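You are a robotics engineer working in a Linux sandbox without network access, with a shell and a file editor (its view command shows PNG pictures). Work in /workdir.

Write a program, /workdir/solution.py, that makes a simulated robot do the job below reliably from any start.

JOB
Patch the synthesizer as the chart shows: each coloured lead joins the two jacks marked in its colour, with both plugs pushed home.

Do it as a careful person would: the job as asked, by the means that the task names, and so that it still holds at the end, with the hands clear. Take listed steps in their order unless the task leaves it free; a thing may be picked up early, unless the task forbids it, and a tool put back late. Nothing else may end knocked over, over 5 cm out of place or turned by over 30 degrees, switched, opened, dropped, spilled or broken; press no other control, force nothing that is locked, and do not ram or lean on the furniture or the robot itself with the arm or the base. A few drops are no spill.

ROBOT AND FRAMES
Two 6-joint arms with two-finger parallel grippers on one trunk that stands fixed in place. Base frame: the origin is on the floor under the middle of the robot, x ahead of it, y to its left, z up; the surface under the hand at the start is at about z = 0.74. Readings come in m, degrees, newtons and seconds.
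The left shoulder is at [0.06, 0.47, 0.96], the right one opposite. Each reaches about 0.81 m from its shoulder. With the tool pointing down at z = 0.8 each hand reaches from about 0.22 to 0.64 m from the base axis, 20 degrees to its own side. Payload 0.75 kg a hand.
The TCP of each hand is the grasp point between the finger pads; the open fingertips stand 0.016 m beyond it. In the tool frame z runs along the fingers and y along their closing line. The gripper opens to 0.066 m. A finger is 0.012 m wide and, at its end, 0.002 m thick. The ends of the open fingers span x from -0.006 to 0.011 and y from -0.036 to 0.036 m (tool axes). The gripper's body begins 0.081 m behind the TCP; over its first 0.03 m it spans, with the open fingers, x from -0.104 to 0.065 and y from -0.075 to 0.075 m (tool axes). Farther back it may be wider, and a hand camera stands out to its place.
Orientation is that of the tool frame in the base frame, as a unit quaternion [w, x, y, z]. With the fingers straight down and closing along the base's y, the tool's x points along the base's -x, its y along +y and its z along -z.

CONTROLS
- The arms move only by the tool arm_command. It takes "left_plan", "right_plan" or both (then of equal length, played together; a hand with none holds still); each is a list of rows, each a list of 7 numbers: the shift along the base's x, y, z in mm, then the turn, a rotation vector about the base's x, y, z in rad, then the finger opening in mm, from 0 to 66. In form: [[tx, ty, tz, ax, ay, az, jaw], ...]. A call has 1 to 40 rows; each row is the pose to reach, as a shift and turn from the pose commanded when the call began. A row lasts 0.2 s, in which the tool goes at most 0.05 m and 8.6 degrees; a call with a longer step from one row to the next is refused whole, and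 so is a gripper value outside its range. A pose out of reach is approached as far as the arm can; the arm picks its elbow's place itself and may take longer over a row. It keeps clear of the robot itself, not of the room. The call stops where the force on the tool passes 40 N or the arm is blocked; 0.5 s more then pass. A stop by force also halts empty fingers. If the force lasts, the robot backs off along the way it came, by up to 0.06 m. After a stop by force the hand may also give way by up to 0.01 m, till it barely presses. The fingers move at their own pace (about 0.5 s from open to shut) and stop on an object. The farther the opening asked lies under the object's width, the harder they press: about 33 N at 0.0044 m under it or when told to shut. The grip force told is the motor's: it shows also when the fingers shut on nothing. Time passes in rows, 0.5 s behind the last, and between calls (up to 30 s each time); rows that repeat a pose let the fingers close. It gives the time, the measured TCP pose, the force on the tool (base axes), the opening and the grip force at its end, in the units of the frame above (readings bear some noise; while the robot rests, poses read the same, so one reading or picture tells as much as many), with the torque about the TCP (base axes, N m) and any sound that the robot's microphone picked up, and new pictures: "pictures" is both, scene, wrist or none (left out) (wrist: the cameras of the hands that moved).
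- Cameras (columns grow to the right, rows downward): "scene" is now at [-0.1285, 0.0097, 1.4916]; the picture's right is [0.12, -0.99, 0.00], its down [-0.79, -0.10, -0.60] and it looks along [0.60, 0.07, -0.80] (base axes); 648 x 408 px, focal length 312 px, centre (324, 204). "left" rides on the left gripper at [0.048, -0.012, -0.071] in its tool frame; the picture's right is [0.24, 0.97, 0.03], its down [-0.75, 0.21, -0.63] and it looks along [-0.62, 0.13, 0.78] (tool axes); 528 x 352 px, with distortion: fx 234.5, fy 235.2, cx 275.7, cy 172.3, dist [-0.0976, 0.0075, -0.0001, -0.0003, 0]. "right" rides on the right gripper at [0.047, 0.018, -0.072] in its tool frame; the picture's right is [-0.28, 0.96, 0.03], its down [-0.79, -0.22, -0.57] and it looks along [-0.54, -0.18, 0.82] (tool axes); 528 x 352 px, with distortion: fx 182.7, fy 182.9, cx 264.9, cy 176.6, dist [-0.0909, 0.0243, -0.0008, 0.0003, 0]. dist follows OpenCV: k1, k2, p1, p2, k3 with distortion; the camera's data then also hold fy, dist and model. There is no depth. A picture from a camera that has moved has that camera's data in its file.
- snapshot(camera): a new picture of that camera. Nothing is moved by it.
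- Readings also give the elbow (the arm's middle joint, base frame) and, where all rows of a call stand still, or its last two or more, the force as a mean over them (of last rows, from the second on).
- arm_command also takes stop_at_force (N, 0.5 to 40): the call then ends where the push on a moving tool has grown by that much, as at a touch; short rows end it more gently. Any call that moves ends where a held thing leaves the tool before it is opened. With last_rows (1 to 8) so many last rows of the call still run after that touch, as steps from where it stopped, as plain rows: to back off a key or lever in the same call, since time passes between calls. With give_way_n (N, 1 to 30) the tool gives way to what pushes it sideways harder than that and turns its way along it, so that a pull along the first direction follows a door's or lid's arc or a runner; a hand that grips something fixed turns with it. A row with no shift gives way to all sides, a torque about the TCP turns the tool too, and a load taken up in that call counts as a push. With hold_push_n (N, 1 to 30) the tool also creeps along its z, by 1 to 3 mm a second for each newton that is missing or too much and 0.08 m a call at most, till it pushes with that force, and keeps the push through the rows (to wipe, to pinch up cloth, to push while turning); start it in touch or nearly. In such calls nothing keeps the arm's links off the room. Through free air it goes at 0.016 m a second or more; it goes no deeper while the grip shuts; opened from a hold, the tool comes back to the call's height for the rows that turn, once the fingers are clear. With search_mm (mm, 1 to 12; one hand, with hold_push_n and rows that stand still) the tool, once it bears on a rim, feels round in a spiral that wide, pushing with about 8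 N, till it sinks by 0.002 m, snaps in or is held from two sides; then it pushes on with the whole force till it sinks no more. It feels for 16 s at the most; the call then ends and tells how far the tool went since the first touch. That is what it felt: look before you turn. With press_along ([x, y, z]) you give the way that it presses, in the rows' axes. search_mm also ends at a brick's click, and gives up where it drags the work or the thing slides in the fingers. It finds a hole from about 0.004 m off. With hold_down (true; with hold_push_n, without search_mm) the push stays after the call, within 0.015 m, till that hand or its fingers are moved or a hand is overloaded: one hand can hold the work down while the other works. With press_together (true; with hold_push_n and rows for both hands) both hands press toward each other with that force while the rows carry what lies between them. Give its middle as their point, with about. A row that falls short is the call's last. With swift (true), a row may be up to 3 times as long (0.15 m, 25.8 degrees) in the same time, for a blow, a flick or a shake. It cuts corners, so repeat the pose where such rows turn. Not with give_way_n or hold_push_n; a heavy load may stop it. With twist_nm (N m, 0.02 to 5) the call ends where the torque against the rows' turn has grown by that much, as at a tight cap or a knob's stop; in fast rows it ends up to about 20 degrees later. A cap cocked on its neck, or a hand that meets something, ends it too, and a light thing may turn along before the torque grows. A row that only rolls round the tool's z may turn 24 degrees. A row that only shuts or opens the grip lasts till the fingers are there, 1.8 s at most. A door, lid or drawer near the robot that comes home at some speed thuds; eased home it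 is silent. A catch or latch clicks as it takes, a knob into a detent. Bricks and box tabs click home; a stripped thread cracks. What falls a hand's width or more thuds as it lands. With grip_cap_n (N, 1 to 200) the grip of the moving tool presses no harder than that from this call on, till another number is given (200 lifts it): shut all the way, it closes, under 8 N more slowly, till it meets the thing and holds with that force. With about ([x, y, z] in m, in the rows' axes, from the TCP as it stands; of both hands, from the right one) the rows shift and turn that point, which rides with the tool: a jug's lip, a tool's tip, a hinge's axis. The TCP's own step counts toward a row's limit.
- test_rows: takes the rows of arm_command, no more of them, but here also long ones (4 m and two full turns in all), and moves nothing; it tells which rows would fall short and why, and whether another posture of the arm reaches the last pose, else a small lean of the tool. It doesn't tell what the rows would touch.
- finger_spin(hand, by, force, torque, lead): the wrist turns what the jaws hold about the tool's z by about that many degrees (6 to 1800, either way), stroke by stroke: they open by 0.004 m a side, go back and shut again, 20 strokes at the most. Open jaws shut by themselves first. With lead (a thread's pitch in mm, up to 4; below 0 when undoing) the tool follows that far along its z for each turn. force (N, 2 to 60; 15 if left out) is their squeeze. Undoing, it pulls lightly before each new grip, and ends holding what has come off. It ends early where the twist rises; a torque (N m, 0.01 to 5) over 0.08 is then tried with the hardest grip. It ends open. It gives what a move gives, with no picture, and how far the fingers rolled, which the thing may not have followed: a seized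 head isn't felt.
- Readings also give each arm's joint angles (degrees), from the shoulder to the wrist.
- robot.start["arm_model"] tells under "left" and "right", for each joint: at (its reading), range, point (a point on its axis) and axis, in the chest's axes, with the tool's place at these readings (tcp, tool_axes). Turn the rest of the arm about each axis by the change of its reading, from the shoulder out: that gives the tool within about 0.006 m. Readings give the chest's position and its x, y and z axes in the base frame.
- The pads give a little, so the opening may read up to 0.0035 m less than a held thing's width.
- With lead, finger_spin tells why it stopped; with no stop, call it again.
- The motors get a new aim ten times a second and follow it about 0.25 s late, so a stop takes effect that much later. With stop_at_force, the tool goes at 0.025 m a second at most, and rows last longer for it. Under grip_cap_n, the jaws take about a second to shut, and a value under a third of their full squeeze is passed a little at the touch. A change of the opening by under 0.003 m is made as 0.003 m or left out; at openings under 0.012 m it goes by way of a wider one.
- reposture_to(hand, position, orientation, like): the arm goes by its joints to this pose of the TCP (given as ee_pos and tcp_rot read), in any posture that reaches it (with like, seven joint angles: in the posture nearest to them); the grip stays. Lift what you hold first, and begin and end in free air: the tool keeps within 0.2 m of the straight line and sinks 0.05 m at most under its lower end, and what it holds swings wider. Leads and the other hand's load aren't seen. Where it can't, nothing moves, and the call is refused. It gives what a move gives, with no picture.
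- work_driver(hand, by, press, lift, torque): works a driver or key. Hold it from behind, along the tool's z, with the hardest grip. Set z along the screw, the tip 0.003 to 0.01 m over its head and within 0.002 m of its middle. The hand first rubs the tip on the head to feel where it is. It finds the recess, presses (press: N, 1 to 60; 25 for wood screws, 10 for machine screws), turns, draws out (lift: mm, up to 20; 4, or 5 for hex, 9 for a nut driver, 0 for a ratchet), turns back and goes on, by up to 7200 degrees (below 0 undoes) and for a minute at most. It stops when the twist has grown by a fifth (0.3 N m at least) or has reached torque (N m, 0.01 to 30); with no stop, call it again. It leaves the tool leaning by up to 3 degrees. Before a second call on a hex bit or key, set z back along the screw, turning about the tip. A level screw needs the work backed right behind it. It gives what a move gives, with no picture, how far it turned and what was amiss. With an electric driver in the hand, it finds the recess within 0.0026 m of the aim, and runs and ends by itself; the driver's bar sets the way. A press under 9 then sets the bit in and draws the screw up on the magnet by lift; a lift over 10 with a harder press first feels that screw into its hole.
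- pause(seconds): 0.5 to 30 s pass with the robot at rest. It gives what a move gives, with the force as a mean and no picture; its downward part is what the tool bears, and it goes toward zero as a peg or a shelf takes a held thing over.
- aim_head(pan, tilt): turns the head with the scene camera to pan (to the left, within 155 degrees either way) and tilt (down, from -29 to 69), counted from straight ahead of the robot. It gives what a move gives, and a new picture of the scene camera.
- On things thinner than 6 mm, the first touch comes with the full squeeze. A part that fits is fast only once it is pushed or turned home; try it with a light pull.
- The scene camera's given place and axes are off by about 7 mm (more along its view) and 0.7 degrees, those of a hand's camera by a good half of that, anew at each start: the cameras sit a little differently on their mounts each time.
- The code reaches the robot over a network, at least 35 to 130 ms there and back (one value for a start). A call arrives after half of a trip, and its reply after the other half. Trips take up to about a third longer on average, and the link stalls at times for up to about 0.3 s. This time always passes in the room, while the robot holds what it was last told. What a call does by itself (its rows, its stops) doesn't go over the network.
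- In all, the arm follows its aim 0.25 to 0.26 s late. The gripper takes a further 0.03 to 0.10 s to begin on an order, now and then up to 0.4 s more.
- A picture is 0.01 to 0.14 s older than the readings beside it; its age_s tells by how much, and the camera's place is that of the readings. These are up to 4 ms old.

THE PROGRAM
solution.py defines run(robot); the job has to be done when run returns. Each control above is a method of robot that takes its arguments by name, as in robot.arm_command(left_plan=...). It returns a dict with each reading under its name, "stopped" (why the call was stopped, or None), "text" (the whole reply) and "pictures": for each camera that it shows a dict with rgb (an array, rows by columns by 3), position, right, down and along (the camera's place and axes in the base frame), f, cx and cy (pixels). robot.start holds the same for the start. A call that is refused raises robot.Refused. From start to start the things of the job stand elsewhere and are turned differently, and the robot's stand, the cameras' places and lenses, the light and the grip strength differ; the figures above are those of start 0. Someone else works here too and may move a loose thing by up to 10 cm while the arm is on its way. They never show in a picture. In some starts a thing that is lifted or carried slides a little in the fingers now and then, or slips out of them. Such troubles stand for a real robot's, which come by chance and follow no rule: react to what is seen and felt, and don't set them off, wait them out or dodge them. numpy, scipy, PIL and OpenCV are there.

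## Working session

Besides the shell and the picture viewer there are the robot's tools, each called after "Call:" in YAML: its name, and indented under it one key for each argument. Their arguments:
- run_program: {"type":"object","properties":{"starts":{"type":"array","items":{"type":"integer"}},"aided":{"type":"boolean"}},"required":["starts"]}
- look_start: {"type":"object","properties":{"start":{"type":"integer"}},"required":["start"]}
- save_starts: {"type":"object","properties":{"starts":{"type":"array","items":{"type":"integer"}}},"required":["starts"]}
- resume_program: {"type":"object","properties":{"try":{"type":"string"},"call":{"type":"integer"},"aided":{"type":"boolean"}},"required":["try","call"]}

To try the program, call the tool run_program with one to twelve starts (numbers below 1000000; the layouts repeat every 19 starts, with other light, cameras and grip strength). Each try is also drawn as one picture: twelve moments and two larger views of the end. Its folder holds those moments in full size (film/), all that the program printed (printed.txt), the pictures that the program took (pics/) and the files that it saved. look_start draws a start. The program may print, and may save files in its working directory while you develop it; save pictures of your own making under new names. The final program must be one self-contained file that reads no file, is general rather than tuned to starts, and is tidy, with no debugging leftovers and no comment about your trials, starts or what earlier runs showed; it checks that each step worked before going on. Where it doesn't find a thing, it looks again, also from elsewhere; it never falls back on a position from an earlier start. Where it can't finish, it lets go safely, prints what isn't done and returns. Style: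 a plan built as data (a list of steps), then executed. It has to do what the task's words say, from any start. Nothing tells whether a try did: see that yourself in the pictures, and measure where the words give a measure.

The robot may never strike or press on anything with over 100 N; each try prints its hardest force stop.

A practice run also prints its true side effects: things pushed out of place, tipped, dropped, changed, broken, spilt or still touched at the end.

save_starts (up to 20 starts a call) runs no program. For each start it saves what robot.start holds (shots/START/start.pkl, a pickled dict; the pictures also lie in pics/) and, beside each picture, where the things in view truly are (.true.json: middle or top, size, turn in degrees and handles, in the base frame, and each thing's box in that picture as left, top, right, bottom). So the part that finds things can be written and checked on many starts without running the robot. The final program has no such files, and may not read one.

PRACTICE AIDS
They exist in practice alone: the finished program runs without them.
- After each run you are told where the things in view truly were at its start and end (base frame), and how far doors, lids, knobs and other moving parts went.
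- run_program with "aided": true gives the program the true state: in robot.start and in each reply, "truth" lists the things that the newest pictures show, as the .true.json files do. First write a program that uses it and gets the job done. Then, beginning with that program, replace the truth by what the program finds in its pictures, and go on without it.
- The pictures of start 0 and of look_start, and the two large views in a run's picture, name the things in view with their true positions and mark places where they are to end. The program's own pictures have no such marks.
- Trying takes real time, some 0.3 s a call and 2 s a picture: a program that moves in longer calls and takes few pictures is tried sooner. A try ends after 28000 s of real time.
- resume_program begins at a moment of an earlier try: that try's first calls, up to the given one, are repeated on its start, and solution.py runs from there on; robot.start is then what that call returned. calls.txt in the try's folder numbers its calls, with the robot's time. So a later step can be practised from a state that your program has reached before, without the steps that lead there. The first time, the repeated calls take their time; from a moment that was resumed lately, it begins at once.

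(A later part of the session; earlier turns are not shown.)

```bash
cd /workdir && cat src/seat.py
```

```text
# ---------------------------------------------------------------------------------------------- plugging in

DIPS = np.array([(0, 0, 0), (0, 0, 0), (2, 0, 0), (-2, 0, 0), (0, 1.8, 0), (0, -1.8, 0)]) / 1000    # ahead and left of the aim
FIRST_PUSH = 14.0    # N


def plan_seating(rig, arm, jack, held=None):
    """The heading and slant with which an arm best plugs into a jack, facing the other arm, and their cost."""
    room, wish = rig.room, -0.9 * arm.side + 0.5 * np.sin(2.1 * rig.room.tries[jack])

    def cost(v):
        home = room.home(jack, v[:, 0])
        tool = grasp(home, READY, v[:, 1]) if held is None else home @ inverse(held)
        return (arm_crowding(room, arm, arm.kin.solve(tool), 22, wading=0.05) + ((v[:, 0] - wish) / 0.8) ** 2
                + arm.kin.strain(arm.kin.solve(shifted(tool, UP * 0.1))) + ((v[:, 1] - 0.4) / 0.15) ** 2)

    return minimise(cost, [bearing(room.jacks[jack] - arm.kin.shoulder), 0.4], [0.7, 0.12], 200, 5)


class Seating:
    """One plug's way into one jack."""

    def __init__(self, rig, arm, colour, jack):
        self.rig, self.arm, self.colour, self.pin = rig, arm, colour, PIN_LENGTH * rig.room.size
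        self.forward, self.slant = plan_seating(rig, arm, jack, arm.held)[0][0], min(np.arcsin(arm.held[0, 2]), 0.46)
        self.tries = rig.room.tries[jack]
        self.home = rig.room.home(jack, self.forward)
        self.fix = pose()                    # turns the arm's own idea of a pose into the true one
        self.aim, self.steer = None, None    # joint aims with the tip at the jack's mouth, and their change as it shifts
        self.entry = None                    # the tool's pose as the tip came to the panel

    def over(self, height, aside=0.0):
        """The tool pose with the plug's tip this high over the jack."""
        return inverse(self.fix) @ shifted(self.home, UP * (self.pin + height) + aside) @ inverse(self.arm.held)

    def waiting(self):
        """Joint angles well above the jack."""
        highs = self.arm.kin.solve(np.array([self.over(0.09), self.over(0.07)]))
        return highs[np.argmin(self.arm.kin.strain(highs) + [0, 2])]

    @property
    def tip(self):
        return apply(self.fix @ self.arm.tool @ self.arm.held, UP * self.pin) - self.home[:3, 3]

    def see_jacks(self):
        view = self.rig.look(self.arm)
        seen = sight_panel(view.at(self.fix @ view.place), self.rig.room.panel, self.rig.room.size, (0.005, 0.003))
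        if seen:
            self.fix = seen[0].place @ inverse(view.place)

    def cable_near(self):
        """Whether the newest picture shows a coloured cable over the jack's ring."""
        ring = apply(inverse(self.fix), self.home[:3, 3] + UP * 0.002 + heading(np.arange(40) * np.pi / 20) * 0.0075)
        rgb = sample(cv2.blur(self.arm.view.rgb, (3, 3)), self.arm.view.project(ring)) * self.arm.tint.gain
        return np.mean((length(chroma(rgb)) > 0.25) & (rgb.max(axis=1) > 35)) > 0.06

    def firm(self, play=0.0009):
        """Where the plug is seen in the fingers; None if it has slid."""
        held, slid = see_held(self.rig, self.arm, self.colour)
        return held if (0.002 if slid is None else slid) < play * (1 + self.tries) else None

    def stir(self):
        """Come down in circles, to part the cables that pass over the jack; the plug's body would take them down with it."""
        circles = zip(np.linspace(0.04, 0.008, 36), heading(self.forward + np.arange(36) * np.pi / 6) * 0.013)
        self.rig.go(self.arm, *[self.over(*place) for place in circles], self.over(0.012), speed=0.04, free=False)
        self.rig.go(self.arm, self.over(0.008))

    def brush(self, reach, height):
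        """Push cables that lie on the panel away from the jack with the plug's tip, in strokes to all sides."""
        for way in heading(self.forward + np.arange(5) * 0.8 * np.pi):
            self.rig.go(self.arm, self.over(0.012), self.over(height), speed=0.04)
            self.rig.go(self.arm, self.over(height, way * reach), speed=0.025, free=False)
            self.rig.go(self.arm, self.over(0.012, way * reach))
        self.rig.go(self.arm, self.over(0.014), self.over(0.007), speed=0.04)

    def take_aim(self):
        """Come down over the jack and clear it. Work out how to steer the tip from there with the sticky waist at rest."""
        arm = self.arm
        self.rig.go(arm, self.over(0.04))
        held = self.firm()
        if held is None:
            return False
        arm.held = held
        self.see_jacks()
        self.stir()
        self.see_jacks()
        for reach, anyway in ((0.014, False), (0.023, self.tries)):
            if anyway or self.cable_near():
                self.brush(reach, 0.0015 + 0.0005 * (self.tries % 3))
                self.see_jacks()
                if self.firm(0.0025) is None:
                    return False
        axes, pivots = arm.kin.axes(arm.q)
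        slope = np.hstack([np.cross(axes, apply(arm.tool @ arm.held, UP * self.pin) - pivots), 0.02 * axes])
        self.steer = np.pad(np.linalg.pinv(slope[1:])[:3], ((0, 0), (1, 0)))
        self.aim = np.r_[arm.reading[0], arm.kin.solve(arm.aim)[1:]] - self.tip @ self.steer
        return True

    def stroke(self, aside, height):
        """Rise and come straight down to a height; tell what the tip missed that place by."""
        heights = np.r_[0.008, 0.02, np.linspace(0.02, height, 4 + (height < 0))]
        self.rig.command({self.arm: self.arm.kin.forward(self.aim + (aside + np.outer(heights, UP)) @ self.steer)})
        self.entry = shifted(self.arm.tool, -UP * self.tip[2])
        return self.tip - aside - UP * height

    def find_hole(self):
        """Dip the tip into the jack, after rehearsing the stroke in the air. Dragged, it would turn the plug in the fingers."""
        arm, self.rig.snapped = self.arm, False
        for dip, aside in enumerate(DIPS @ about(Z, -self.forward)):
            for rehearsal in range(5):
                miss = self.stroke(aside, 0.006)
                self.aim -= miss @ self.steer * (0.5 if dip + rehearsal else 0.9)
                if length(miss * [1, 1, 0.4]) < 0.0007:
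                    break
            self.stroke(aside, -0.002)
            for force in (6.0, 9.0, 12.0):
                self.press([force] * 2)
                if self.tip[2] < -0.006:
                    self.press([FIRST_PUSH] * 2)
                    return self.tip[2] < -0.0105
            if self.firm(0.0015) is None:
                break
            sight = apply(arm.tool @ arm.held, UP * self.pin) - arm.view.eye
            error = sight / sight[2] * np.clip(self.tip[2] + 0.0005, -0.002, 0.003) * 0.8 / (1 + dip) ** 2
            arm.held, self.aim = shifted(arm.held, -error @ arm.tool[:3, :3]), self.aim + error @ self.steer
        return False

    def press(self, newtons, rocking=0.0):
        """Push down with these forces, one a row, while rocking the plug about the jack."""
        place = apply(inverse(self.fix), self.home[:3, 3])
        leans = rocking * heading(np.arange(len(newtons)) * 0.8) * np.hanning(len(newtons))[:, None] ** 0.3
        tool = shifted(self.entry, UP * (self.tip[2] - 0.002 * (newtons[-1] > 0 > self.tip[2] + 0.003)))
        path = self.arm.kin.solve(pose(turn(leans), place) @ shifted(tool, -place))
        self.rig.play({self.arm: path}, np.outer(newtons, self.arm.kin.torques(path[0], place, -UP)))

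    def push(self, limit, extra):
        """Push harder, up to `limit` (N), while the plug does not go on, until it is heard to snap in. Over the last
        stretch, where a cable may be caught under its body, push only by `extra` (N) harder."""
        force, most, stalls, gone = FIRST_PUSH, np.inf, 0, np.inf
        for _ in range(16):
            left = self.tip[2] + self.pin
            if self.rig.snapped or stalls > 1 or left < -0.004 or length(self.tip[:2]) > 0.007:
                break
            most = min(most, force + extra) if left < 0.006 else most
            if gone < 0.002:
                spare = limit - max(force + 2, length(self.arm.force))
                stalls += (spare < 4 or force == most) and gone < 0.001
                force = min(force + min(4, spare), most)
            self.press([force] * (10 if stalls else 2), 0.015 * stalls)
            gone = left - self.tip[2] - self.pin
        if self.rig.snapped:
            self.press([np.clip(force, FIRST_PUSH + 3, 25)] * (4 if force < 20 else 12), 0.02 * (force > 20))
        self.press(np.linspace(force, 0, 5)[1:])

    def see_standing(self):
        """The pose, by the arm's own idea, of the plug that stands in the jack between the fingers, or None."""
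        guess = inverse(self.fix @ self.arm.tool) @ shifted(self.home, UP * 0.003)
        plug = see_own(self.rig, self.arm, self.colour, guess, [0.003, 0.003, 0.0007, 0.001, 0.006])
        return None if plug is None else self.arm.tool @ plug

    def take_anew(self):
        """Grip the plug afresh where it stands. That eases it if it is jammed, and undoes any slide of the fingers."""
        rig, arm, plug = self.rig, self.arm, self.see_standing()
        let_go(rig, arm, 23)
        rig.fix_aim(arm)
        plug = inverse(self.fix) @ shifted(self.home, UP * max(self.tip[2] + self.pin, 0.003)) if plug is None else plug
        rig.go(arm, grasp(shifted(plug, -UP * 0.001), READY, self.slant), free=False)
        close_on(rig, arm, READY, plug, UP)
        self.entry = shifted(arm.tool, -UP * self.tip[2])

    def push_home(self):
        """Push with one fresh grip after another for as long as the plug gets deeper; tell whether it has snapped in."""
        heights = [np.inf] * 2
        for effort in range(0, 28, 4):
            attempt(self.push, min(26 + effort, 32), 4 + effort + self.tries ** 2)
            if self.rig.snapped:
                return True
            self.take_anew()
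            heights.append(self.tip[2])
            if heights[-1] > heights[-3] - 0.001:
                break
        return False

    def pull_out(self):
        """Rock the plug out of the jack; the fingers may slip off on the way."""
        rig, arm = self.rig, self.arm
        for _ in range(3):
            tool = arm.tool
            for force in np.arange(10, 26, 3):
                if self.tip[2] < -0.012 and arm.grips(READY):
                    self.press([-force] * 12, 0.025)
            if self.tip[2] > -0.012 and arm.grips(READY):
                rig.go(arm, self.over(0.014), free=False)
            if not arm.grips(READY):
                let_go(rig, arm, 23)
            elif self.tip[2] > 0.002:
                return True
            rig.go(arm, shifted(tool, UP * 0.006), free=False)
            self.take_anew()
        return False


def drop_cable(rig, helper):
    if helper.hold is BY_CABLE:
        let_go(rig, helper, BY_CABLE.jaw)
        withdraw(rig, helper, 2)


def cover(ends, middles, jacks):
    """How much a lead's loop lies over some jacks, for each of these places of its middle in the panel's frame."""
    legs = np.hstack([np.linspace(JACKS[end], middles * LEVEL, 16, axis=1) for end in ends])
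    return np.exp(-length(legs[:, :, None] - JACKS[list(jacks)]).min(axis=1) / 0.015).sum(axis=1)


def lay_cable(rig, helper, later):
    """Draw the lead's loop out flat toward the front and let it go there, clear of the jacks that are needed later."""
    room, worker = rig.room, rig.other(helper)
    tails = [room.tail(room.home(jack)) for jack in room.ends]
    centre = room.jacks[room.ends].mean(axis=0)

    def cost(v):
        middles, q = upright(v), holding(helper, upright(v))
        local = apply(inverse(room.panel), v[:, :3])
        return (crowding(rig, {helper: q}, {helper: BY_CABLE.jaw}, fixed=parked(worker)) + 0.3 * length(q - helper.q) ** 2
                + excess(-room.gap(v[:, :3]), -0.04, 0.01) + ((local[:, 2] - 0.05) / 0.02) ** 2 + (middles[:, 2, 2] / 0.6) ** 2
                + sum(excess(spare, 0.02, 0.03) for spare in leg_slacks(tails, middles))
                + 6 * cover(room.ends, local / room.size, later) + excess(unit(v[:, :3] - centre) @ room.panel[:3, 0], -0.5, 0.4))

    guesses = [[*centre + [-0.09, 0.04 * helper.side, 0.07], 0.9 * helper.side * np.sin(a), 0.9 * np.cos(a), -helper.side * a]
               for a in (0.6, 1.3)]
    values = feasible(rig, cost, guesses, [0.03, 0.05, 0.02, 0.3, 0.3, 0.4], 500, 10)
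    travel(rig, {helper: holding(helper, upright(values)), worker: parked(worker)})
    room.loops.append(apply(inverse(room.panel), 0.55 * centre + 0.45 * values[:3]))    # it springs back this far
    let_go(rig, helper, BY_CABLE.jaw)
    withdraw(rig, helper, 2)
    tool = shifted(helper.tool, UP * 0.04)    # a loop that springs up clings to a finger until it hangs straight between the two
    goal = nearby(rig, helper, tool @ pose(position=apply(inverse(tool), centre) * [0, 1, 0]), 0.003)
    follow(rig, {helper: np.linspace(helper.q, goal, 7)[1:]}, 0.08)
    withdraw(rig, helper, 2)


def plug_in(rig, arm, colour, jack):
    """Put the held plug into a jack and push it until it snaps home."""
    track_panel(rig)
    room, helper, seating = rig.room, rig.other(arm), Seating(rig, arm, colour, jack)
    high = seating.waiting()
    travel(rig, {arm: high, helper: plan_waiting(rig, helper, seating.home, high) if helper.hold else parked(helper)}, 0.15)
    entered = seating.take_aim() and seating.find_hole()
    snapped = entered and seating.push_home()
    if not entered or (not snapped and seating.tries < 6 and seating.pull_out()):
        room.tries[jack] += 1
        rig.go(arm, seating.over(0.04))
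        drop_cable(rig, helper)
        withdraw(rig, arm, 3)
        show_plug(rig, arm, colour)
        if seating.tries % 3 == 1:
            arm.hold = ASKEW
        raise Trouble("the %s plug does not %s" % (colour, "go home" if entered else "find its jack"))
    if not (snapped or seating.push_home()):
        room.loose.add(jack)
    room.seated[jack] = colour
    let_go(rig, arm, 23)
    rig.fix_aim(arm)
    rig.go(arm, shifted(arm.tool, UP * 0.02))
    withdraw(rig, arm, 2 if helper.hold else 4)


def unplug(rig, arm, colour):
    """Where a lead's fallen end cannot be picked up, draw its other plug out again and lift the lead by that."""
    room, jack = rig.room, rig.room.anchor
    arm.held, arm.jaw = inverse(grasp(pose(), READY, plan_seating(rig, arm, jack)[0][1])), READY.jaw
    room.tries[jack] += bool(rig.retries)
    seating = Seating(rig, arm, colour, jack)
    travel(rig, {arm: seating.waiting(), rig.other(arm): parked(rig.other(arm))})
    for height in (0.025, 0.0):
        rig.go(arm, seating.over(height))
        seating.see_jacks()
    rig.go(arm, seating.over(-seating.pin), speed=0.03, free=False)
    close_on(rig, arm, READY, inverse(seating.fix) @ seating.home, UP)
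    seating.take_anew()
    if not seating.pull_out():
        raise Trouble("the %s plug does not come out" % colour)
    del room.seated[jack]
    room.loose.discard(jack)
    lift_lead(rig, arm)
    show_plug(rig, arm, colour)


def plan_waiting(rig, helper, home, high):
    """Joint angles in which the other hand keeps the lead's second plug, or its middle, while a plug goes home."""
    room, low = rig.room, holding(rig.other(helper), home)
    if helper.hold is BY_CABLE:
        place = (home[:3, 3] + room.jacks[room.anchor]) / 2 + [-0.03, 0.09 * helper.side, 0.11]
        lean, play, wary = [0.6 * helper.side, 0.2], 0.6, 0.015
    else:
        place = home[:3, 3] + [-0.13, 0.09 * helper.side, 0.16]
        lean, play, wary = [-0.1 * helper.side, 0.5], 0.25, 0.03

    def cost(v):
        q = holding(helper, upright(v))
        return (crowding(rig, {helper: q}, wary=wary, fixed=low) + 0.5 * crowding(rig, {helper: q}, wary=wary, fixed=high)
                + excess(-droop(room, upright(v)), -0.2, 0.15) + (length(v[:, :3] - place) / 0.04) ** 2
                + (length(v[:, 3:5] - lean) / play) ** 2)

    return holding(helper, upright(feasible(rig, cost, [[*place, *lean, -helper.side * a] for a in (0.6, 1.3)],
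                                            [0.05, 0.05, 0.03, 0.3, 0.3, 0.4], 400, 10)))
```

```bash
cd /workdir && cat src/arm.py && cat src/calib.py && (timeout 500 python m3.py 0 9 11 18 > /tmp/m3.txt 2>&1 &)
```

```text
# ---------------------------------------------------------------------------------------------- the arms

STIFFNESS = np.array([45.0, 215.0, 220.0, 55.0, 88.0, 15.0])     # N m per rad that a joint lags its aim
STICTION = np.radians([0.31, 0.53, 0.39, 0.09, 0.07, 0.27])       # lag at which a joint begins to move
SAG = np.array([0.0, 0.64, 0.62, 0.73, 0.78, 0.0])               # share of the arm's weight that makes it sag
WIDE = 66.0


class Arm:
    """One arm: where it truly is, what it holds, and the aims that bring its soft, sticky joints to a place."""

    def __init__(self, hand, start):
        self.hand, self.side = hand, 1 if hand == "left" else -1
        self.kin = Kinematics(start["arm_model"][hand], pose(np.array(start["chest axes"]).T, start["chest position"]))
        self.offset, self.way, self.lag_error = np.zeros(6), np.zeros(6), np.zeros((2, 6))
        self.jaw, self.tint, self.stuck = WIDE, Tint(), False
        self.hold, self.held = None, None    # the kind of hold on a plug, and that plug's pose in the tool's frame
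        self.gripped = None                  # that pose as the fingers shut
        self.picture = start["pictures"][hand]
        self.update(start)
        self.told_mount = self.mount = inverse(self.kin.forward(self.reading)) @ View(self.picture).told
        self.guess_aim()

    def update(self, reply):
        joints = self.kin.read(reply[self.hand + "_joint angles"])
        tool = self.kin.forward(joints)
        axes, pivots = self.kin.axes(joints)
        slope = np.cross(axes, tool[:3, 3] - pivots).T
        self.reading = joints + np.linalg.pinv(slope, 0.05) @ (reply[self.hand + "_ee_pos"] - tool[:3, 3])
        self.opening = reply[self.hand + "_opening"]
        self.force, self.moment = np.array(reply[self.hand + "_force"]), np.array(reply[self.hand + "_moment"])

    def guess_aim(self):
        self.aim, self.aim_known = self.kin.forward(self.reading), False

    @property
    def q(self):
        return self.reading + self.offset

    @property
    def tool(self):
        return self.kin.forward(self.q)

    @property
    def view(self):
        return View(self.picture, self.tool @ self.mount)

    def grips(self, hold):
        """Whether the shut fingers stand as far apart as they do in this hold."""
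        return max(hold.width - 0.0048, 0.0009) < self.opening < hold.width + 0.0025

    def lag(self, q, way):
        """How far the aim has to lie beyond q for joints that arrive there going this way (-1, 0, 1)."""
        learnt = (self.lag_error[0] * (1 - way) + self.lag_error[1] * (1 + way)) / 2
        return -SAG * self.kin.weight(q) / STIFFNESS + way * STICTION + learnt

    def straight(self, *tools):
        """Joint angles along straight lines through tool poses."""
        path = [self.q]
        for tool in tools:
            first = self.kin.forward(path[-1])
            change = np.r_[rotvec(tool[:3, :3] @ first[:3, :3].T), tool[:3, 3] - first[:3, 3]]
            count = 1 + int(max(length(change[:3]) / 0.1, length(change[3:]) / 0.015))
            path.extend(self.kin.solve(nudged(first, np.outer(np.arange(1, count + 1) / count, change))))
        if self.kin.leeway(np.array(path[1:])).min() < -0.1 or np.abs(np.diff(path, axis=0)).max() > 1.0:
            raise Trouble("the %s arm cannot go straight there" % self.hand)
        return path[1:]

    def aims(self, path, loads):
        """The poses to command for joint angles and added joint torques."""
        aims, last = [], self.q
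        for q, load in zip(path, loads):
            moving = np.abs(q - last) > 0.0012
            self.way = np.where(moving, np.sign(q - last), self.way if aims else 0.0)
            last = np.where(moving, q, last)
            aims.append(self.kin.forward(q - self.offset + self.lag(q, self.way) + load / STIFFNESS))
        return aims

    def row(self, aim):
        return np.r_[(aim[:3, 3] - self.aim[:3, 3]) * 1000, rotvec(aim[:3, :3] @ self.aim[:3, :3].T), self.jaw].tolist()

    def learn_lag(self, goal):
        """After a free move, take up what the joints that moved fell short by."""
        short = goal - self.q
        for joint in np.nonzero((self.way != 0) & (np.abs(short) < 0.025))[0]:
            self.lag_error[int(self.way[joint] > 0), joint] += 0.08 * short[joint]
        self.lag_error = np.clip(self.lag_error, -0.015, 0.015)


class Rig:
    """Both arms and the head, with what is known of the room."""

    def __init__(self, robot):
        self.robot, self.reply = robot, robot.start
        self.arms = [Arm(hand, robot.start) for hand in ("left", "right")]
        self.head_picture, self.head_error, self.head_tint = robot.start["pictures"]["scene"], pose(), Tint()
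        self.room, self.snapped = None, False
        self.retries = 0    # how often the action at hand has failed

    def call(self, control, **arguments):
        try:
            self.reply = getattr(self.robot, control)(**arguments)
        except self.robot.Refused as refusal:
            raise Trouble("%s was refused: %s" % (control, refusal))
        for arm in self.arms:
            arm.update(self.reply)
        self.snapped |= "snap" in str(self.reply.get("heard"))
        return self.reply

    def check_holds(self):
        for arm in self.arms:
            if arm.hold and not arm.grips(arm.hold):
                raise Trouble("the %s hand has lost its hold" % arm.hand)

    def other(self, arm):
        return self.arms[arm is self.arms[0]]

    @property
    def scene(self):
        view = View(self.head_picture)
        return view.at(view.told @ self.head_error)

    def look_round(self):
        self.head_picture = self.robot.snapshot(camera="scene")["pictures"]["scene"]
        return self.scene

    def look(self, arm):
        arm.picture = self.robot.snapshot(camera=arm.hand)["pictures"][arm.hand]
        return arm.view

    def shot(self, arm, colour, part=WHOLE, favour=KNOWN):
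        return Shot(self.look(arm), arm.tint, colour, self.room.size, part, favour)

    def fix_aim(self, arm):
        """In free air: give the arm an aim in absolute terms, so that it is known exactly."""
        if not arm.aim_known:
            aim = arm.kin.forward(arm.reading + arm.lag(arm.q, np.zeros(6)))
            self.call("reposture_to", hand=arm.hand, position=aim[:3, 3].tolist(),
                      orientation=np.roll(Rotation.from_matrix(aim[:3, :3]).as_quat(), 1).tolist(),
                      like=list(self.reply[arm.hand + "_joint angles"]))
            arm.aim, arm.aim_known = aim, True

    def command(self, aims):
        """Send one aim a row to each of the given arms."""
        plans = {arm.hand + "_plan": [arm.row(aim) for aim in aims[arm]] for arm in aims}
        steps = np.diff(list(plans.values()), axis=1, prepend=0)
        swift = bool(np.any((length(steps[..., :3]) > 48) | (length(steps[..., 3:6]) > 0.145)))
        reply = self.call("arm_command", swift=swift, **plans)
        hitch = reply["stopped"] or ("out of reach" in reply["text"] and "out of reach")
        for arm in aims:
            arm.aim = aims[arm][-1]
            if hitch:
                arm.stuck = arm.hand in hitch
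                arm.guess_aim()
        if hitch:
            raise Trouble("a move was stopped: %s" % hitch)

    def play(self, paths, loads=0.0):
        """Take arms through one set of joint angles a row."""
        count = max(len(path) for path in paths.values())
        for first in range(0, count, 40):
            part = slice(first, first + 40)
            self.command({arm: arm.aims(path[part], np.broadcast_to(loads, (count, 6))[part]) for arm, path in paths.items()})

    def move(self, paths, speed=0.2, free=True):
        """Take arms along equally many joint waypoints, easing in and out; `speed` is the top speed in m/s."""
        corners = np.array([np.vstack([arm.q, path]) for arm, path in paths.items()]).swapaxes(0, 1)
        dense = np.vstack([corners[:1]] + [np.linspace(a, b, 2 + int(np.abs(b - a).max() / 0.1))[1:]
                                           for a, b in zip(corners, corners[1:])]).swapaxes(0, 1)
        steps = np.diff([arm.kin.forward(joints) for arm, joints in zip(paths, dense)], axis=1)
        spin = min(0.55, 0.15 + 4 * speed)
        clock = np.r_[0, np.cumsum(1e-6 + np.max([length(steps[..., :3, 3]) / speed,
                                                  length(length(steps[..., :3, :3])) / np.sqrt(2) / spin,
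                                                  np.abs(np.diff(dense, axis=1)).max(axis=2) / (1.3 * spin)], axis=(0, 1)))]
        count = int(np.ceil(clock[-1] / 0.2)) + 2
        pace = np.minimum(1, np.minimum(np.arange(1, count + 1) / 2, np.arange(count, 0, -1) / 3 - 0.2))
        times = np.cumsum(pace) / pace.sum() * clock[-1]
        self.play({arm: np.column_stack([np.interp(times, clock, joint) for joint in joints.T])
                   for arm, joints in zip(paths, dense)})
        for arm, path in paths.items():
            if free and arm.aim_known:
                arm.learn_lag(path[-1])

    def go(self, arm, *tools, speed=0.06, free=True):
        self.move({arm: arm.straight(*tools)}, speed, free)

    def grip(self, arm, jaw):
        arm.jaw = float(jaw)
        self.command({arm: [arm.aim]})


# ---------------------------------------------------------------------------------------------- surveying

class Survey:
    """Finds the panel's place and size, with the errors of the joints and the cameras, from sightings of the jacks."""
    SPREAD = np.r_[0.05, 0.02, 0.02, 0.02, 0.05,
                   np.tile(np.r_[0.02, 0.007, 0.01, 0.04, 0.04, 0.04, [0.006] * 3, 0.003, 0.003, 0.008], 2),
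                   [0.01] * 3, 0.006, 0.006, 0.015]
    PART = {"left": slice(5, 17), "right": slice(17, 29), "scene": slice(29, 35)}
    NOISE = np.diag(np.repeat([0.0016, 0.0006], 3) ** 2)

    def __init__(self, rig):
        self.rig, self.rough = rig, (rig.room.panel, rig.room.size)
        self.values, self.sightings = np.zeros(len(self.SPREAD)), []

    def add(self, arm, doubt):
        """Keep what the newest picture of a hand, or of the head if arm is None, shows of the jacks."""
        room = self.rig.room
        seen = sight_panel(arm.view if arm else self.rig.scene, room.panel, room.size, doubt)
        if seen is None or len(seen[1]) < 7:
            return False
        (arm.tint if arm else self.rig.head_tint).learn(seen[0], room.panel, room.size)
        view, _, spread = fit_camera(seen[0], room.jacks[seen[1]], seen[2], (0.3, 0.3), 0.15)
        weight = np.linalg.inv(np.linalg.cholesky(spread + (self.NOISE if arm else 0)))
        place = inverse(room.panel) @ view.place
        place[:3, 3] /= room.size
        self.sightings.append((arm, arm.reading if arm else view.told, place, weight))
        return True

    def placed(self, values):
        return nudged(self.rough[0], np.r_[0, 0, values[:4]]), self.rough[1] * (1 + values[4])

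    def misfits(self, values):
        panel, size = self.placed(values)
        out = []
        for arm, reading, place, weight in self.sightings:
            error = values[self.PART[arm.hand if arm else "scene"]]
            model = arm.kin.forward(reading + error[:6]) @ arm.told_mount if arm else reading
            model = model @ pose(turn(error[-6:-3]), error[-3:])
            seen = panel @ pose(place[:3, :3], place[:3, 3] * size)
            out.append(weight @ np.r_[cv2.Rodrigues(seen[:3, :3] @ model[:3, :3].T)[0][:, 0], seen[:3, 3] - model[:3, 3]])
        return np.array(out)

    def solve(self):
        """Set the rig by all sightings so far; gives how badly each of them fits."""
        for tolerance in (100, 15, 6, 6):
            misfit = self.misfits(self.values)
            trust = 1 / (1 + (length(misfit)[:, None] / tolerance) ** 2)
            slope = np.array([((self.misfits(self.values + step) - misfit) * trust).ravel() / 0.02
                              for step in np.diag(self.SPREAD) * 0.02]).T
            self.values = self.values - self.SPREAD * np.linalg.solve(
                slope.T @ slope + np.eye(len(self.values)), slope.T @ (misfit * trust).ravel() + self.values / self.SPREAD)
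        self.rig.room.panel, self.rig.room.size = self.placed(self.values)
        for arm in self.rig.arms:
            error = self.values[self.PART[arm.hand]]
            arm.offset, arm.mount = error[:6], arm.told_mount @ pose(turn(error[6:9]), error[9:])
        error = self.values[self.PART["scene"]]
        self.rig.head_error = pose(turn(error[:3]), error[3:])
        return length(self.misfits(self.values))


# Tool poses for viewing the panel: ahead of, beside and above its middle, heading inward and tilt (degrees).
SURVEY_POSES = [(-0.09, 0.20, 0.17, 60, 15), (-0.10, 0.10, 0.12, 30, 10), (-0.12, 0.10, 0.11, -25, 25),
                (-0.06, 0.07, 0.13, -10, 55), (-0.05, 0.00, 0.12, 15, 45), (-0.04, 0.10, 0.11, 45, 20),
                (-0.02, 0.15, 0.13, 85, 45), (0.00, 0.20, 0.12, 110, 15), (-0.06, 0.17, 0.14, 75, -20),
                (-0.10, 0.12, 0.16, 0, -25), (-0.15, 0.22, 0.10, 45, 10)]
HEAD_AIMS = [(5, 48), (15, 40), (-8, 42), (20, 55)]


def survey_room(rig):
    """Find the panel from the head, then measure it and each arm's errors with the hand cameras."""
    for arm in rig.arms:
        rig.fix_aim(arm)
    rig.move({arm: [parked(arm)] for arm in rig.arms})
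    for pan, tilt in HEAD_AIMS:
        rig.head_picture = rig.call("aim_head", pan=pan, tilt=tilt)["pictures"]["scene"]
        panel, size, score = find_panel(rig.scene)
        rig.room = Room(panel, size)
        survey = Survey(rig)
        if score > 0.5 and survey.add(None, (0.02, 0.01)):
            break
    else:
        raise Trouble("the synthesizer was not found")
    for arm in rig.arms:
        count = 0
        for x, y, z, inward, tilt in SURVEY_POSES:
            axes = leaning(bearing(panel[:3, 0]) - arm.side * np.radians(inward), np.radians(tilt))
            spot = apply(panel, [x, y * arm.side, z])
            spot[0] = max(spot[0], PLATFORM_EDGE + 0.09)
            postures = arm.kin.solve(pose(axes, spot + np.outer([0, 0.03, 0.06, 0.09], unit((arm.kin.shoulder - spot) * LEVEL))))
            for q in postures[arm.kin.leeway(postures).min(axis=1) > 0][:1]:
                rig.move({arm: [q]})
                rig.grip(arm, WIDE)
                rig.look(arm)
                count += survey.add(arm, np.array([0.06, 0.014]) / np.sqrt(1 + 2 * count))
                survey.solve()
        rig.move({arm: [parked(arm)]})
        if count < 6:
            raise Trouble("the %s camera does not see the jacks" % arm.hand)
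    measured = rig.room.jacks
    track_panel(rig)
    if length(rig.room.jacks - measured).max() > 0.005:
        raise Trouble("the synthesizer has moved while it was measured")


def study_chart(rig):
    """Find the chart and read it. Two pictures from the head have to agree."""
    room, readings = rig.room, []
    for pan, tilt in HEAD_AIMS[1::-1] + HEAD_AIMS[::-1]:
        rig.head_picture = rig.call("aim_head", pan=pan, tilt=tilt)["pictures"]["scene"]
        room.chart, room.chart_size, score = find_chart(rig.scene, rig.head_tint, room.table)
        room.pairs = read_chart(rig.scene, room.chart, room.chart_size) if score > 0.45 else None
        if room.pairs and room.pairs in readings:
            return
        readings.append(room.pairs)
    raise Trouble("the chart could not be read")


def track_panel(rig):
    """See from the head whether the synthesizer has moved, and where to."""
    room, view = rig.room, rig.look_round()
    panel, _, score = find_panel(view, room.panel[2, 3], [room.size])
    if score > 0.35 and length(apply(panel, JACKS) - apply(room.panel, JACKS)).max() > 0.01:
        room.panel = panel
    seen = sight_panel(view, room.panel, room.size, (0.01, 0.01))
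    if seen and len(seen[1]) >= 4:
        was, now = room.jacks[seen[1]], view.on_plane(seen[2], room.panel[:3, 3])
        arms, others = was - was.mean(axis=0), now - now.mean(axis=0)
        spin = about(Z, np.cross(arms, others)[:, 2].sum() / (dot(arms, others).sum() + 0.005))
        if np.median(length(now - was)) > 0.0015:
            room.panel = pose(spin, now.mean(axis=0) - spin @ was.mean(axis=0)) @ room.panel


def overlook(rig):
    """Take the arms aside and see from the head where the synthesizer and the chart are now."""
    travel(rig, {arm: parked(arm) for arm in rig.arms})
    track_panel(rig)
    chart, size, score = find_chart(rig.scene, rig.head_tint, rig.room.table)
    if score > 0.45:
        rig.room.chart, rig.room.chart_size = chart, size
```

```bash
cd /workdir && cat dev.py && cat src/plug.py
```

```text
import pickle,glob,os,sys
def load(*names):
    src=''.join(open(f'/workdir/src/{n}.py').read() for n in names)
    open('/tmp/_all.py','w').write(src)
    exec(compile(src,'/tmp/_all.py','exec'),sys._getframe(1).f_globals)
import numpy as np,cv2
from scipy.spatial.transform import Rotation
np.set_printoptions(precision=4,suppress=True,linewidth=200)
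def toolof(r,h):
    w=list(r[h+'_tcp_rot']);T=np.eye(4);T[:3,:3]=Rotation.from_quat(w[1:]+w[:1]).as_matrix();T[:3,3]=r[h+'_ee_pos'];return T
def rundir(n): return glob.glob(f'/workdir/runs/{int(n):03d}_*')[0]
def log(n): return pickle.load(open(rundir(n)+'/log.pkl','rb'))
def save(name,rgb): cv2.imwrite('/workdir/v/'+name+'.png',np.ascontiguousarray(rgb[...,::-1]) if rgb.ndim==3 else rgb)
def logof(name): return pickle.load(open('/workdir/runs/'+name+'/log.pkl','rb'))
import zlib,io
def loadall():
    src=''.join(open(f'/workdir/{os.environ.get("SRC","src")}/{n}.py').read() for n in open('/workdir/src/ORDER').read().split())
    p=f'/tmp/_all{os.getpid()%4}.py';open(p,'w').write(src)
    exec(compile(src,p,'exec'),sys._getframe(1).f_globals)
def kept(path):
    g=sys.modules['__main__'].__dict__
    class U(pickle.Unpickler):
        def persistent_load(self,p): return None if p=='robot' else g[p]
    if not path.startswith('/'): path='/workdir/runs/'+path
    o=U(io.BytesIO(zlib.decompress(open(path,'rb').read()))).load()
    if hasattr(o[0],'arms'):
        for t in [a.tint for a in o[0].arms]+[o[0].head_tint]: t.__dict__={**g['Tint']().__dict__,**t.__dict__}
    return o
rad=np.radians
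def drawplug(view,plug,size,px=300,label='',span=.05):
    g=sys.modules['__main__'].__dict__
    P,_=g['outline'](view.eye,plug[None,:3,3],plug[None,:3,2],size,g['MARKS']);p=view.project(P[0])
    c=view.project(plug[:3,3]-.004*plug[:3,2]);half=max(np.abs(p-c).max()*1.35,20)
    k=px/2/half;sg=-1 if view.rgb.shape[0]==352 else 1
    M=np.array([[sg*k,0,px/2-sg*k*c[0]],[0,sg*k,px/2-sg*k*c[1]]])
    im=cv2.warpAffine(view.rgb,M,(px,px),flags=cv2.INTER_CUBIC)
    for q in p@M[:,:2].T+M[:,2]: cv2.circle(im,tuple(int(round(x*16)) for x in q),16,(0,255,255),-1,cv2.LINE_AA,4)
    cv2.putText(im,label,(3,12),0,.4,(255,255,0),1)
    return im
def grid(ims,cols,name='a'):
    ims=list(ims)
    while len(ims)%cols: ims.append(ims[0]*0)
    save(name,np.vstack([np.hstack(ims[i:i+cols]) for i in range(0,len(ims),cols)]))
def oldrig(s):
    "a rig from the survey checkpoints of run 008, in the new form"
    g=sys.modules['__main__'].__dict__
    rig,sv=kept(f'008_start{s}/state_95.bin')[:2]
    rig.arms=[rig.arms['left'],rig.arms['right']];room=rig.room=g['Room'](sv.__dict__['panel'],sv.__dict__['size'])
    v=kept(f'008_start{s}/keep_73_scene.bin');rig.head_picture=v.picture;rig.head_error=np.linalg.inv(v.told)@v.place
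    rig.head_tint=g['Tint']();rig.head_tint.learn(v,room.panel,room.size)
    room.chart,room.chart_size,_=g['find_chart'](v,rig.head_tint,room.table)
    for a,n in zip(rig.arms,('87_scanleft','92_scanright')):
        a.hold=a.held=None;a.tint=g['Tint']();a.tint.learn(kept(f'008_start{s}/keep_{n}.bin'),room.panel,room.size);a.reading=g['parked'](a)-a.offset
    return rig
PAIRS={'red': (0, 2), 'orange': (3, 8), 'yellow': (1, 10), 'green': (4, 18), 'teal': (11, 13), 'blue': (12, 19), 'purple': (5, 20), 'pink': (6, 21), 'white': (7, 22)}
def views(run):
    "({n: View}, entries, fits, rig) of a run"
    g=sys.modules['__main__'].__dict__;run=str(run)
    d=rundir(run) if run.isdigit() else '/workdir/runs/%03d_start%s'%(int(run.split('_')[0]),run.split('_')[1])
    V,F=pickle.load(open(d+'/views.pkl','rb'))
    class L(dict):
        def __missing__(s,n): e=V[n];s[n]=g['View']({**e['picture'],'rgb':cv2.imdecode(e['picture']['rgb'],1)},e['place']);return s[n]
    rig=kept(sorted(glob.glob(d+'/state_*'),key=lambda p:int(p.split('_')[-1][:-4]))[0])[0];W=L()
    def shot(n,part=None,colour=None,favour=4):
        c=V[n]['cam'];return g['Shot'](W[n],rig.head_tint if c=='scene' else rig.arms[c=='right'].tint,colour or V[n]['colour'],rig.room.size,part or g['WHOLE'],favour)
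    return shot,V,F,rig


# ---------------------------------------------------------------------------------------------- seeing plugs and cables
# A plug's frame has its origin in the body's front face and z toward the tip; nominal measures.
PIN_LENGTH, PIN_RADIUS, BODY_LENGTH, BODY_RADIUS, TAIL_LENGTH = 0.028, 0.003, 0.0255, 0.00665, 0.0365
CABLE_RADIUS, CABLE_LENGTH = 0.0021, 0.308
BODY_MIDDLE = np.array([0.0, 0.0, -BODY_LENGTH / 2])
LYING = np.array([0.02, 0.15, 0.001, 0.003, 0.003])    # doubt about a plug that lies flat with its x upward
SIDE, FRONT, REAR = 0, 1, -1
# What shows of a plug, told by the stretch that is left out. OWN is a hand's view of the plug whose body it holds.
WHOLE, BODY_ONLY, OWN, FRONT_ONLY, ENDS_ONLY = (0, 0), (0.013, 1), (0.001, 1), (-1, -0.007), (-0.022, -0.003)


def contour_marks():
    """Places on a plug's outline: (along the axis, radius, kind, sine of the angle round it, is coloured)."""
    marks = [(s, BODY_RADIUS, SIDE, 1, 1) for s in np.linspace(0.002 - BODY_LENGTH, -0.002, 8)]
    marks += [(-BODY_LENGTH - s, 0.00425 - 0.13 * s, SIDE, 1, 1) for s in (0.005, 0.007, 0.009)]
    marks += [(0, BODY_RADIUS, FRONT, sine, 1) for sine in (0.1, 0.3, 0.62, 0.72, 0.82)]
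    marks += [(-BODY_LENGTH, BODY_RADIUS, REAR, sine, 1) for sine in (0.76, 0.84)]
    marks += [(s, PIN_RADIUS, SIDE, 1, 0) for s in np.linspace(0.009, PIN_LENGTH - 0.003, 6)]
    marks += [(PIN_LENGTH, 0.0018, FRONT, sine, 0) for sine in (0.15, 0.45)]
    return np.vstack([marks, np.array(marks) * [1, 1, 1, -1, 1]])


MARKS = contour_marks()
COLOURED, TIP = MARKS[:, 4] > 0, MARKS[:, 0] == PIN_LENGTH
STRETCH = np.where(MARKS[:, 2] == SIDE, MARKS[:, 3], 0) + 3 * COLOURED    # the two sides and the ends, of pin and body
PINCHED = np.abs(MARKS[:, 0] + 0.01) < 0.009                         # hidden by the fingers that hold the body
SPINE = np.array([-0.033, -0.028, -0.02, -0.012, -0.005])            # places on the axis of tail and body
SHADED = 0.8 * ((MARKS[:, 0] == 0) & (np.abs(MARKS[:, 3]) > 0.5))    # the front face may be too dark to show its colour


def outline(eye, points, axes, size, marks):
    """For plugs seen from `eye`: the marks' places and their outward directions across the line of sight."""
    along, radius, kind, sine = marks[:, 0] * size, marks[:, 1] * size, marks[:, 2], marks[:, 3]
    to_eye = eye - points
    height = np.sum(to_eye * axes, axis=1, keepdims=True)
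    near = to_eye - height * axes
    distance = np.maximum(np.linalg.norm(near, axis=1, keepdims=True), 0.01)
    near = near / distance
    near_rim = (kind * (along - height) > 0) | ((along == 0) & (np.abs(sine) < 0.5))
    cosine = np.where(kind == SIDE, radius / distance, np.sqrt(1 - sine ** 2) * np.where(near_rim, 1, -1))
    sine = np.sign(sine) * np.sqrt(1 - cosine ** 2)
    near, across, axes = near[:, None], np.cross(axes, near)[:, None], axes[:, None]
    radial = cosine[..., None] * near + sine[..., None] * across
    places = points[:, None] + along[:, None] * axes + radius[:, None] * radial
    sight = places - eye
    rim = unit(np.sum(sight * radial, -1, keepdims=True) * axes - np.sum(sight * axes, -1, keepdims=True) * radial)
    rim *= np.sign(np.sum(rim * axes, -1, keepdims=True)) * kind[:, None]
    return places, np.where((kind == SIDE)[:, None], radial, rim)


def varied(plug, changes):
    """Places and axes of a plug after (tilt to x, tilt to y, shift x, y, z) in its own frame, about its body."""
    tilt = length(changes[:, :2])[:, None]
    axes = np.hstack([changes[:, :2] * np.sinc(tilt / np.pi), np.cos(tilt)]) @ plug[:3, :3].T
    return apply(plug, changes[:, 2:] + BODY_MIDDLE) - axes * BODY_MIDDLE[2], axes


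def varied_pose(plug, change):
    points, axes = varied(plug, change[None])
    return pose(frame(axes[0], plug[:3, 0]), points[0])


class Shot:
    """A view made ready for finding the plugs of one colour by the part of them that shows."""

    def __init__(self, view, tint, colour, size, part=WHOLE, favour=1):
        self.view, self.tint, self.size, self.colour, self.part = view, tint, size, colour, part
        self.by_edges = colour == "white" and favour > 1 and part is not OWN    # in the air, white takes on the tint of the room
        self.open, self.spine = self.shows(MARKS[:, 0]), SPINE[self.shows(SPINE)]
        self.plain = self.open & ~(PINCHED & (part is OWN))
        self.image = cv2.GaussianBlur(view.rgb.astype(np.float32), (0, 0), 0.7)
        self.like = tint.likeness(self.image, colour, favour)
        self.layers = np.dstack([np.sqrt(self.image + 10), self.like])
        down, right = np.gradient(self.layers[..., :3], axis=(0, 1))
        energy = dot(right, right) + dot(down, down)
        self.grain = (np.dstack([dot(right, right) - dot(down, down), 2 * dot(right, down)])
                      / (0.7 * energy + 0.5 * cv2.GaussianBlur(energy, (0, 0), 1.5) + 0.05)[..., None])

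    def shows(self, stations):
        return (stations <= self.part[0]) | (stations >= self.part[1])

    def leave_out(self, plug, hidden):
        """Do without the places on a plug of about this pose that a function tells to be hidden."""
        self.open &= ~hidden(outline(self.view.eye, plug[None, :3, 3], plug[None, :3, 2], self.size, MARKS)[0][0])
        self.plain &= self.open
        self.spine = SPINE[~hidden(apply(plug, np.outer(SPINE * self.size, UP))) | (SPINE > -0.015)]

    def scores(self, points, axes):
        """From 0 to 1: how much of each plug's outline is an edge, with the lead's colour inside the body."""
        def core(stations):
            places = points[:, None] + self.size * stations[:, None] * axes[:, None]
            return sample(self.like, self.view.project(places)).mean(axis=1)

        some = np.nonzero(self.open)[0][1::2]
        places, outward = outline(self.view.eye, points, axes, self.size, MARKS[some])
        step = np.maximum(0.0016, 1.2 * length(points - self.view.eye) / self.view.f[0])[:, None, None]
        inner, outer = (sample(self.layers, self.view.project(places + way * step * outward)) for way in (-1, 1))
        contrast = np.sum((inner[..., :3] - outer[..., :3]) ** 2, axis=-1)
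        contrast = contrast / (contrast + 0.7)
        border = contrast if self.colour == "white" else 0.25 * contrast + 0.75 * (1 - outer[..., 3])
        body = (np.maximum(inner[..., 3], SHADED[some]) * border)[:, COLOURED[some]].mean(axis=1)
        body = (0.75 * body + 0.25) * core(self.spine)
        if not self.shows(PIN_LENGTH):
            return body
        pin = 0.5 * contrast[:, ~(COLOURED | TIP)[some]].mean(axis=1) + 0.5 * contrast[:, TIP[some]].mean(axis=1)
        bare = 1 - 0.3 * core(np.array([0.012, 0.018, 0.024])) * (self.colour != "white")
        return body * bare * (1 + (pin - 0.8) * (0.8 if self.part is FRONT_ONLY else 0.2))

    def edginess(self, places, outward):
        """From -1 to 1: how exactly an edge runs through each place, across its outward direction."""
        pixels = self.view.project(places)
        right, down = np.moveaxis(unit(self.view.project(places + 0.001 * outward) - pixels), -1, 0)
        return dot(sample(self.grain, pixels), np.stack([right ** 2 - down ** 2, 2 * right * down], -1))

    def crispness(self, points, axes):
        """How exactly edges run along all stretches of each outline; about 0.45 at most by chance."""
        some = self.plain & (COLOURED | self.shows(PIN_LENGTH))
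        along = self.edginess(*outline(self.view.eye, points, axes, self.size, MARKS[some]))
        stretches = [along[:, STRETCH[some] == stretch].mean(axis=1) for stretch in set(STRETCH[some])]
        return np.mean(stretches, axis=0) - 0.3 * np.std(stretches, axis=0)

    def merits(self, points, axes, strict=False):
        """Scores and crispness in one figure."""
        scores, crispness = self.scores(points, axes), self.crispness(points, axes)
        if self.by_edges:
            return 0.25 * scores + 0.9 * crispness
        return scores * (1 + (crispness - 0.45) * (1.5 if strict or self.colour == "white" else 0.6))

    def trust(self, plug):
        """From 0 to 1: how surely the plug is there, by its colour or by its edges."""
        points, axes = plug[None, :3, 3], plug[None, :3, 2]
        return max(self.scores(points, axes)[0] * (0.45 if self.by_edges else 1), 2 * self.crispness(points, axes)[0] - 0.55)

    def trailing(self, plug):
        """From -1 to 1: how much more of the lead's colour shows behind the plug's tail than beyond its tip."""
        fans = np.multiply.outer(np.outer([-1, 1], [0.047, 0.052, 0.057]), heading(np.linspace(-0.1, 0.1, 7))[:, ::-1])
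        places = apply(plug, (BODY_MIDDLE + fans) * self.size)
        behind, beyond = sample(self.like, self.view.project(places)).max(axis=2).mean(axis=1)
        return behind - beyond

    def edges(self, plug, reach):
        """Edges near the outline: places, outward directions, how far out each lies, a pixel's size there, trust."""
        places, outward = (a[0] for a in outline(self.view.eye, plug[None, :3, 3], plug[None, :3, 2], self.size, MARKS))
        pixels = self.view.project(places)
        normals = self.view.project(places + 0.001 * outward) - pixels
        scale = 0.001 / (length(normals) + 1e-6)
        offsets = np.arange(-14, 15) * 0.5
        lines = sample(np.dstack([self.image, self.like]), pixels[:, None] + offsets[:, None] * unit(normals)[:, None])
        slope = length(lines[:, 5:-3, :3] - lines[:, 3:-5, :3])
        inner = np.maximum(lines[:, :-8, 3], SHADED[:, None])
        outer = lines[:, 8:, 3] * (0.3 if self.colour == "white" else 0.9)
        fitting = np.where(COLOURED[:, None], 1 if self.by_edges else inner * (1 - outer), 0.5)
        peaks = (slope > np.roll(slope, 1, axis=1)) & (slope >= np.roll(slope, -1, axis=1))
        merit = peaks * fitting * slope ** 2 / (slope ** 2 + 100) * np.exp(-0.5 * (offsets[4:-4] / reach) ** 2)
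        rows, best = np.arange(len(MARKS)), 1 + np.argmax(merit[:, 1:-1], axis=1)
        found = offsets[4 + best] + 0.5 * vertex(slope[rows, best - 1], slope[rows, best], slope[rows, best + 1])
        seen = self.view.inside(pixels, 5) & (self.view.depth(places) > 0.02) & self.plain
        return places, outward, found * scale, scale, merit[rows, best] * seen


def search_plug(shots, guess, spread):
    """The change to a guessed plug pose that best matches the shots; `spread` is the guess's doubt."""
    def merit(changes):
        return np.mean([shot.merits(*varied(guess, changes)) for shot in shots], axis=0) - 0.008 * length(changes / spread) ** 2

    eye, effort = apply(inverse(guess), shots[0].view.eye), 4 if shots[0].by_edges else 1
    changes = DICE.normal(size=(effort * (5000 if max(spread / [30, 30, 1, 1, 1]) > 0.01 else 1200), 5)) * spread * 1.3
    merits, step = merit(changes), np.minimum(spread, [0.15, 0.15, 0.002, 0.002, 0.002])
    for count, shrink in zip(effort * np.array([40, 30, 20, 14, 10, 6, 3, 2]), np.geomspace(0.8, 0.15, 8)):
        moves = DICE.normal(size=(count, effort * 320 // count, 5)) * step * shrink
        changes = changes[np.argsort(-merits)[:count], None]
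        moves[..., 2:] += unit(changes[..., 2:] - eye) * DICE.normal(size=moves[..., :1].shape) * min(spread[2:]) * shrink * 1.5
        moves[:, 0] = 0
        merits = merit((changes + moves).reshape(-1, 5)).reshape(count, -1)
        changes, merits = (changes + moves)[np.arange(count), merits.argmax(axis=1)], merits.max(axis=1)
    return changes[np.argmax(merits)]


def refine_plug(shots, guess, spread, change, drift=0.001):
    """Fit the outline to the edges. All shots but the first may be out of place by `drift`."""
    doubt = np.r_[spread, np.tile([0.25, drift, drift, drift], len(shots))]
    doubt[6:9] = 1e-6
    values = np.r_[change, np.zeros(4 * len(shots))]
    plug, shifts = varied_pose(guess, change), DICE.normal(size=(600, 3)) * 1.5
    for first, shot in zip(range(10, len(values), 4), shots[1:]):
        merit = shot.merits(plug[:3, 3] + shifts * drift, np.tile(plug[:3, 2], (len(shifts), 1))) - 0.015 * dot(shifts, shifts)
        values[first:first + 3] = shifts[np.argmax(merit)] * drift
    for reach in (3.0, 3.0, 2.0, 2.0, 1.3, 1.0, 1.0)[3 * shots[0].by_edges:]:
        plug = varied_pose(guess, values[:5])
        axis = plug[:3, 2]
        spins = np.cross(axis, varied(guess, values[:5] + 1e-4 * np.eye(5)[:2])[1]) / 1e-4
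        firmness, pull = np.diag(doubt ** -2.0), -values / doubt ** 2
        for first, shot in zip(range(5, len(values), 4), shots):
            shown = shifted(plug, values[first + 1:first + 4])
            places, outward, miss, scale, trust = shot.edges(shown, reach)
            slope = np.zeros((len(MARKS), len(values)))
            slope[:, :2], slope[:, 2:5] = np.cross(places - apply(shown, BODY_MIDDLE), outward) @ spins.T, outward @ guess[:3, :3]
            slope[:, first], slope[:, first + 1:first + 4] = scale * COLOURED, outward
            miss = miss - values[first] * slope[:, first]
            trust = trust * (COLOURED | TIP | (reach < 1.5) | (shot.part in (FRONT_ONLY, ENDS_ONLY)))
            weight = trust / (0.4 * scale) ** 2 / (1 + (miss / scale / (0.5 * reach)) ** 2)
            firmness, pull = firmness + slope.T * weight @ slope, pull + slope.T * weight @ miss
        values = values + np.linalg.solve(firmness, pull)
    return varied_pose(guess, values[:5])


def find_plug(shots, guess, spread, drift=0.001):
    """The pose of the plug near a guess, and how well each shot shows it."""
    spread = np.asarray(spread, float)
    plug = refine_plug(shots, guess, spread, search_plug(shots[:1] if drift > 0.002 else shots, guess, spread), drift)
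    return plug, [shot.trust(plug) for shot in shots]


def trace_cable(shot, points, way):
    """Shift, tilt and bend a row of points along `way` until the shot shows the cable there."""
    modes, spread = np.linspace(-1, 1, len(points))[:, None] ** np.arange(3)[:, None, None] * way, [0.028, 0.008, 0.003]

    def cost(v):
        places = points + np.tensordot(v, modes, 1)
        across = unit(np.cross(np.gradient(places, axis=1), places - shot.view.eye))
        edges = np.array([shot.edginess(places + side * CABLE_RADIUS * across, across).mean(axis=1) for side in (-1, 1)])
        core = sample(shot.like, shot.view.project(places)).mean(axis=1)
        crispness = (edges.min(axis=0) + edges.mean(axis=0)) / 2
        return 0.015 * length(v / spread) ** 2 - crispness - (core - crispness) * (0.2 if shot.by_edges else 0.6)

    values, least = minimise(cost, np.zeros(3), spread, 12000, 10)
    return points + np.tensordot(values, modes, 1), -least
```

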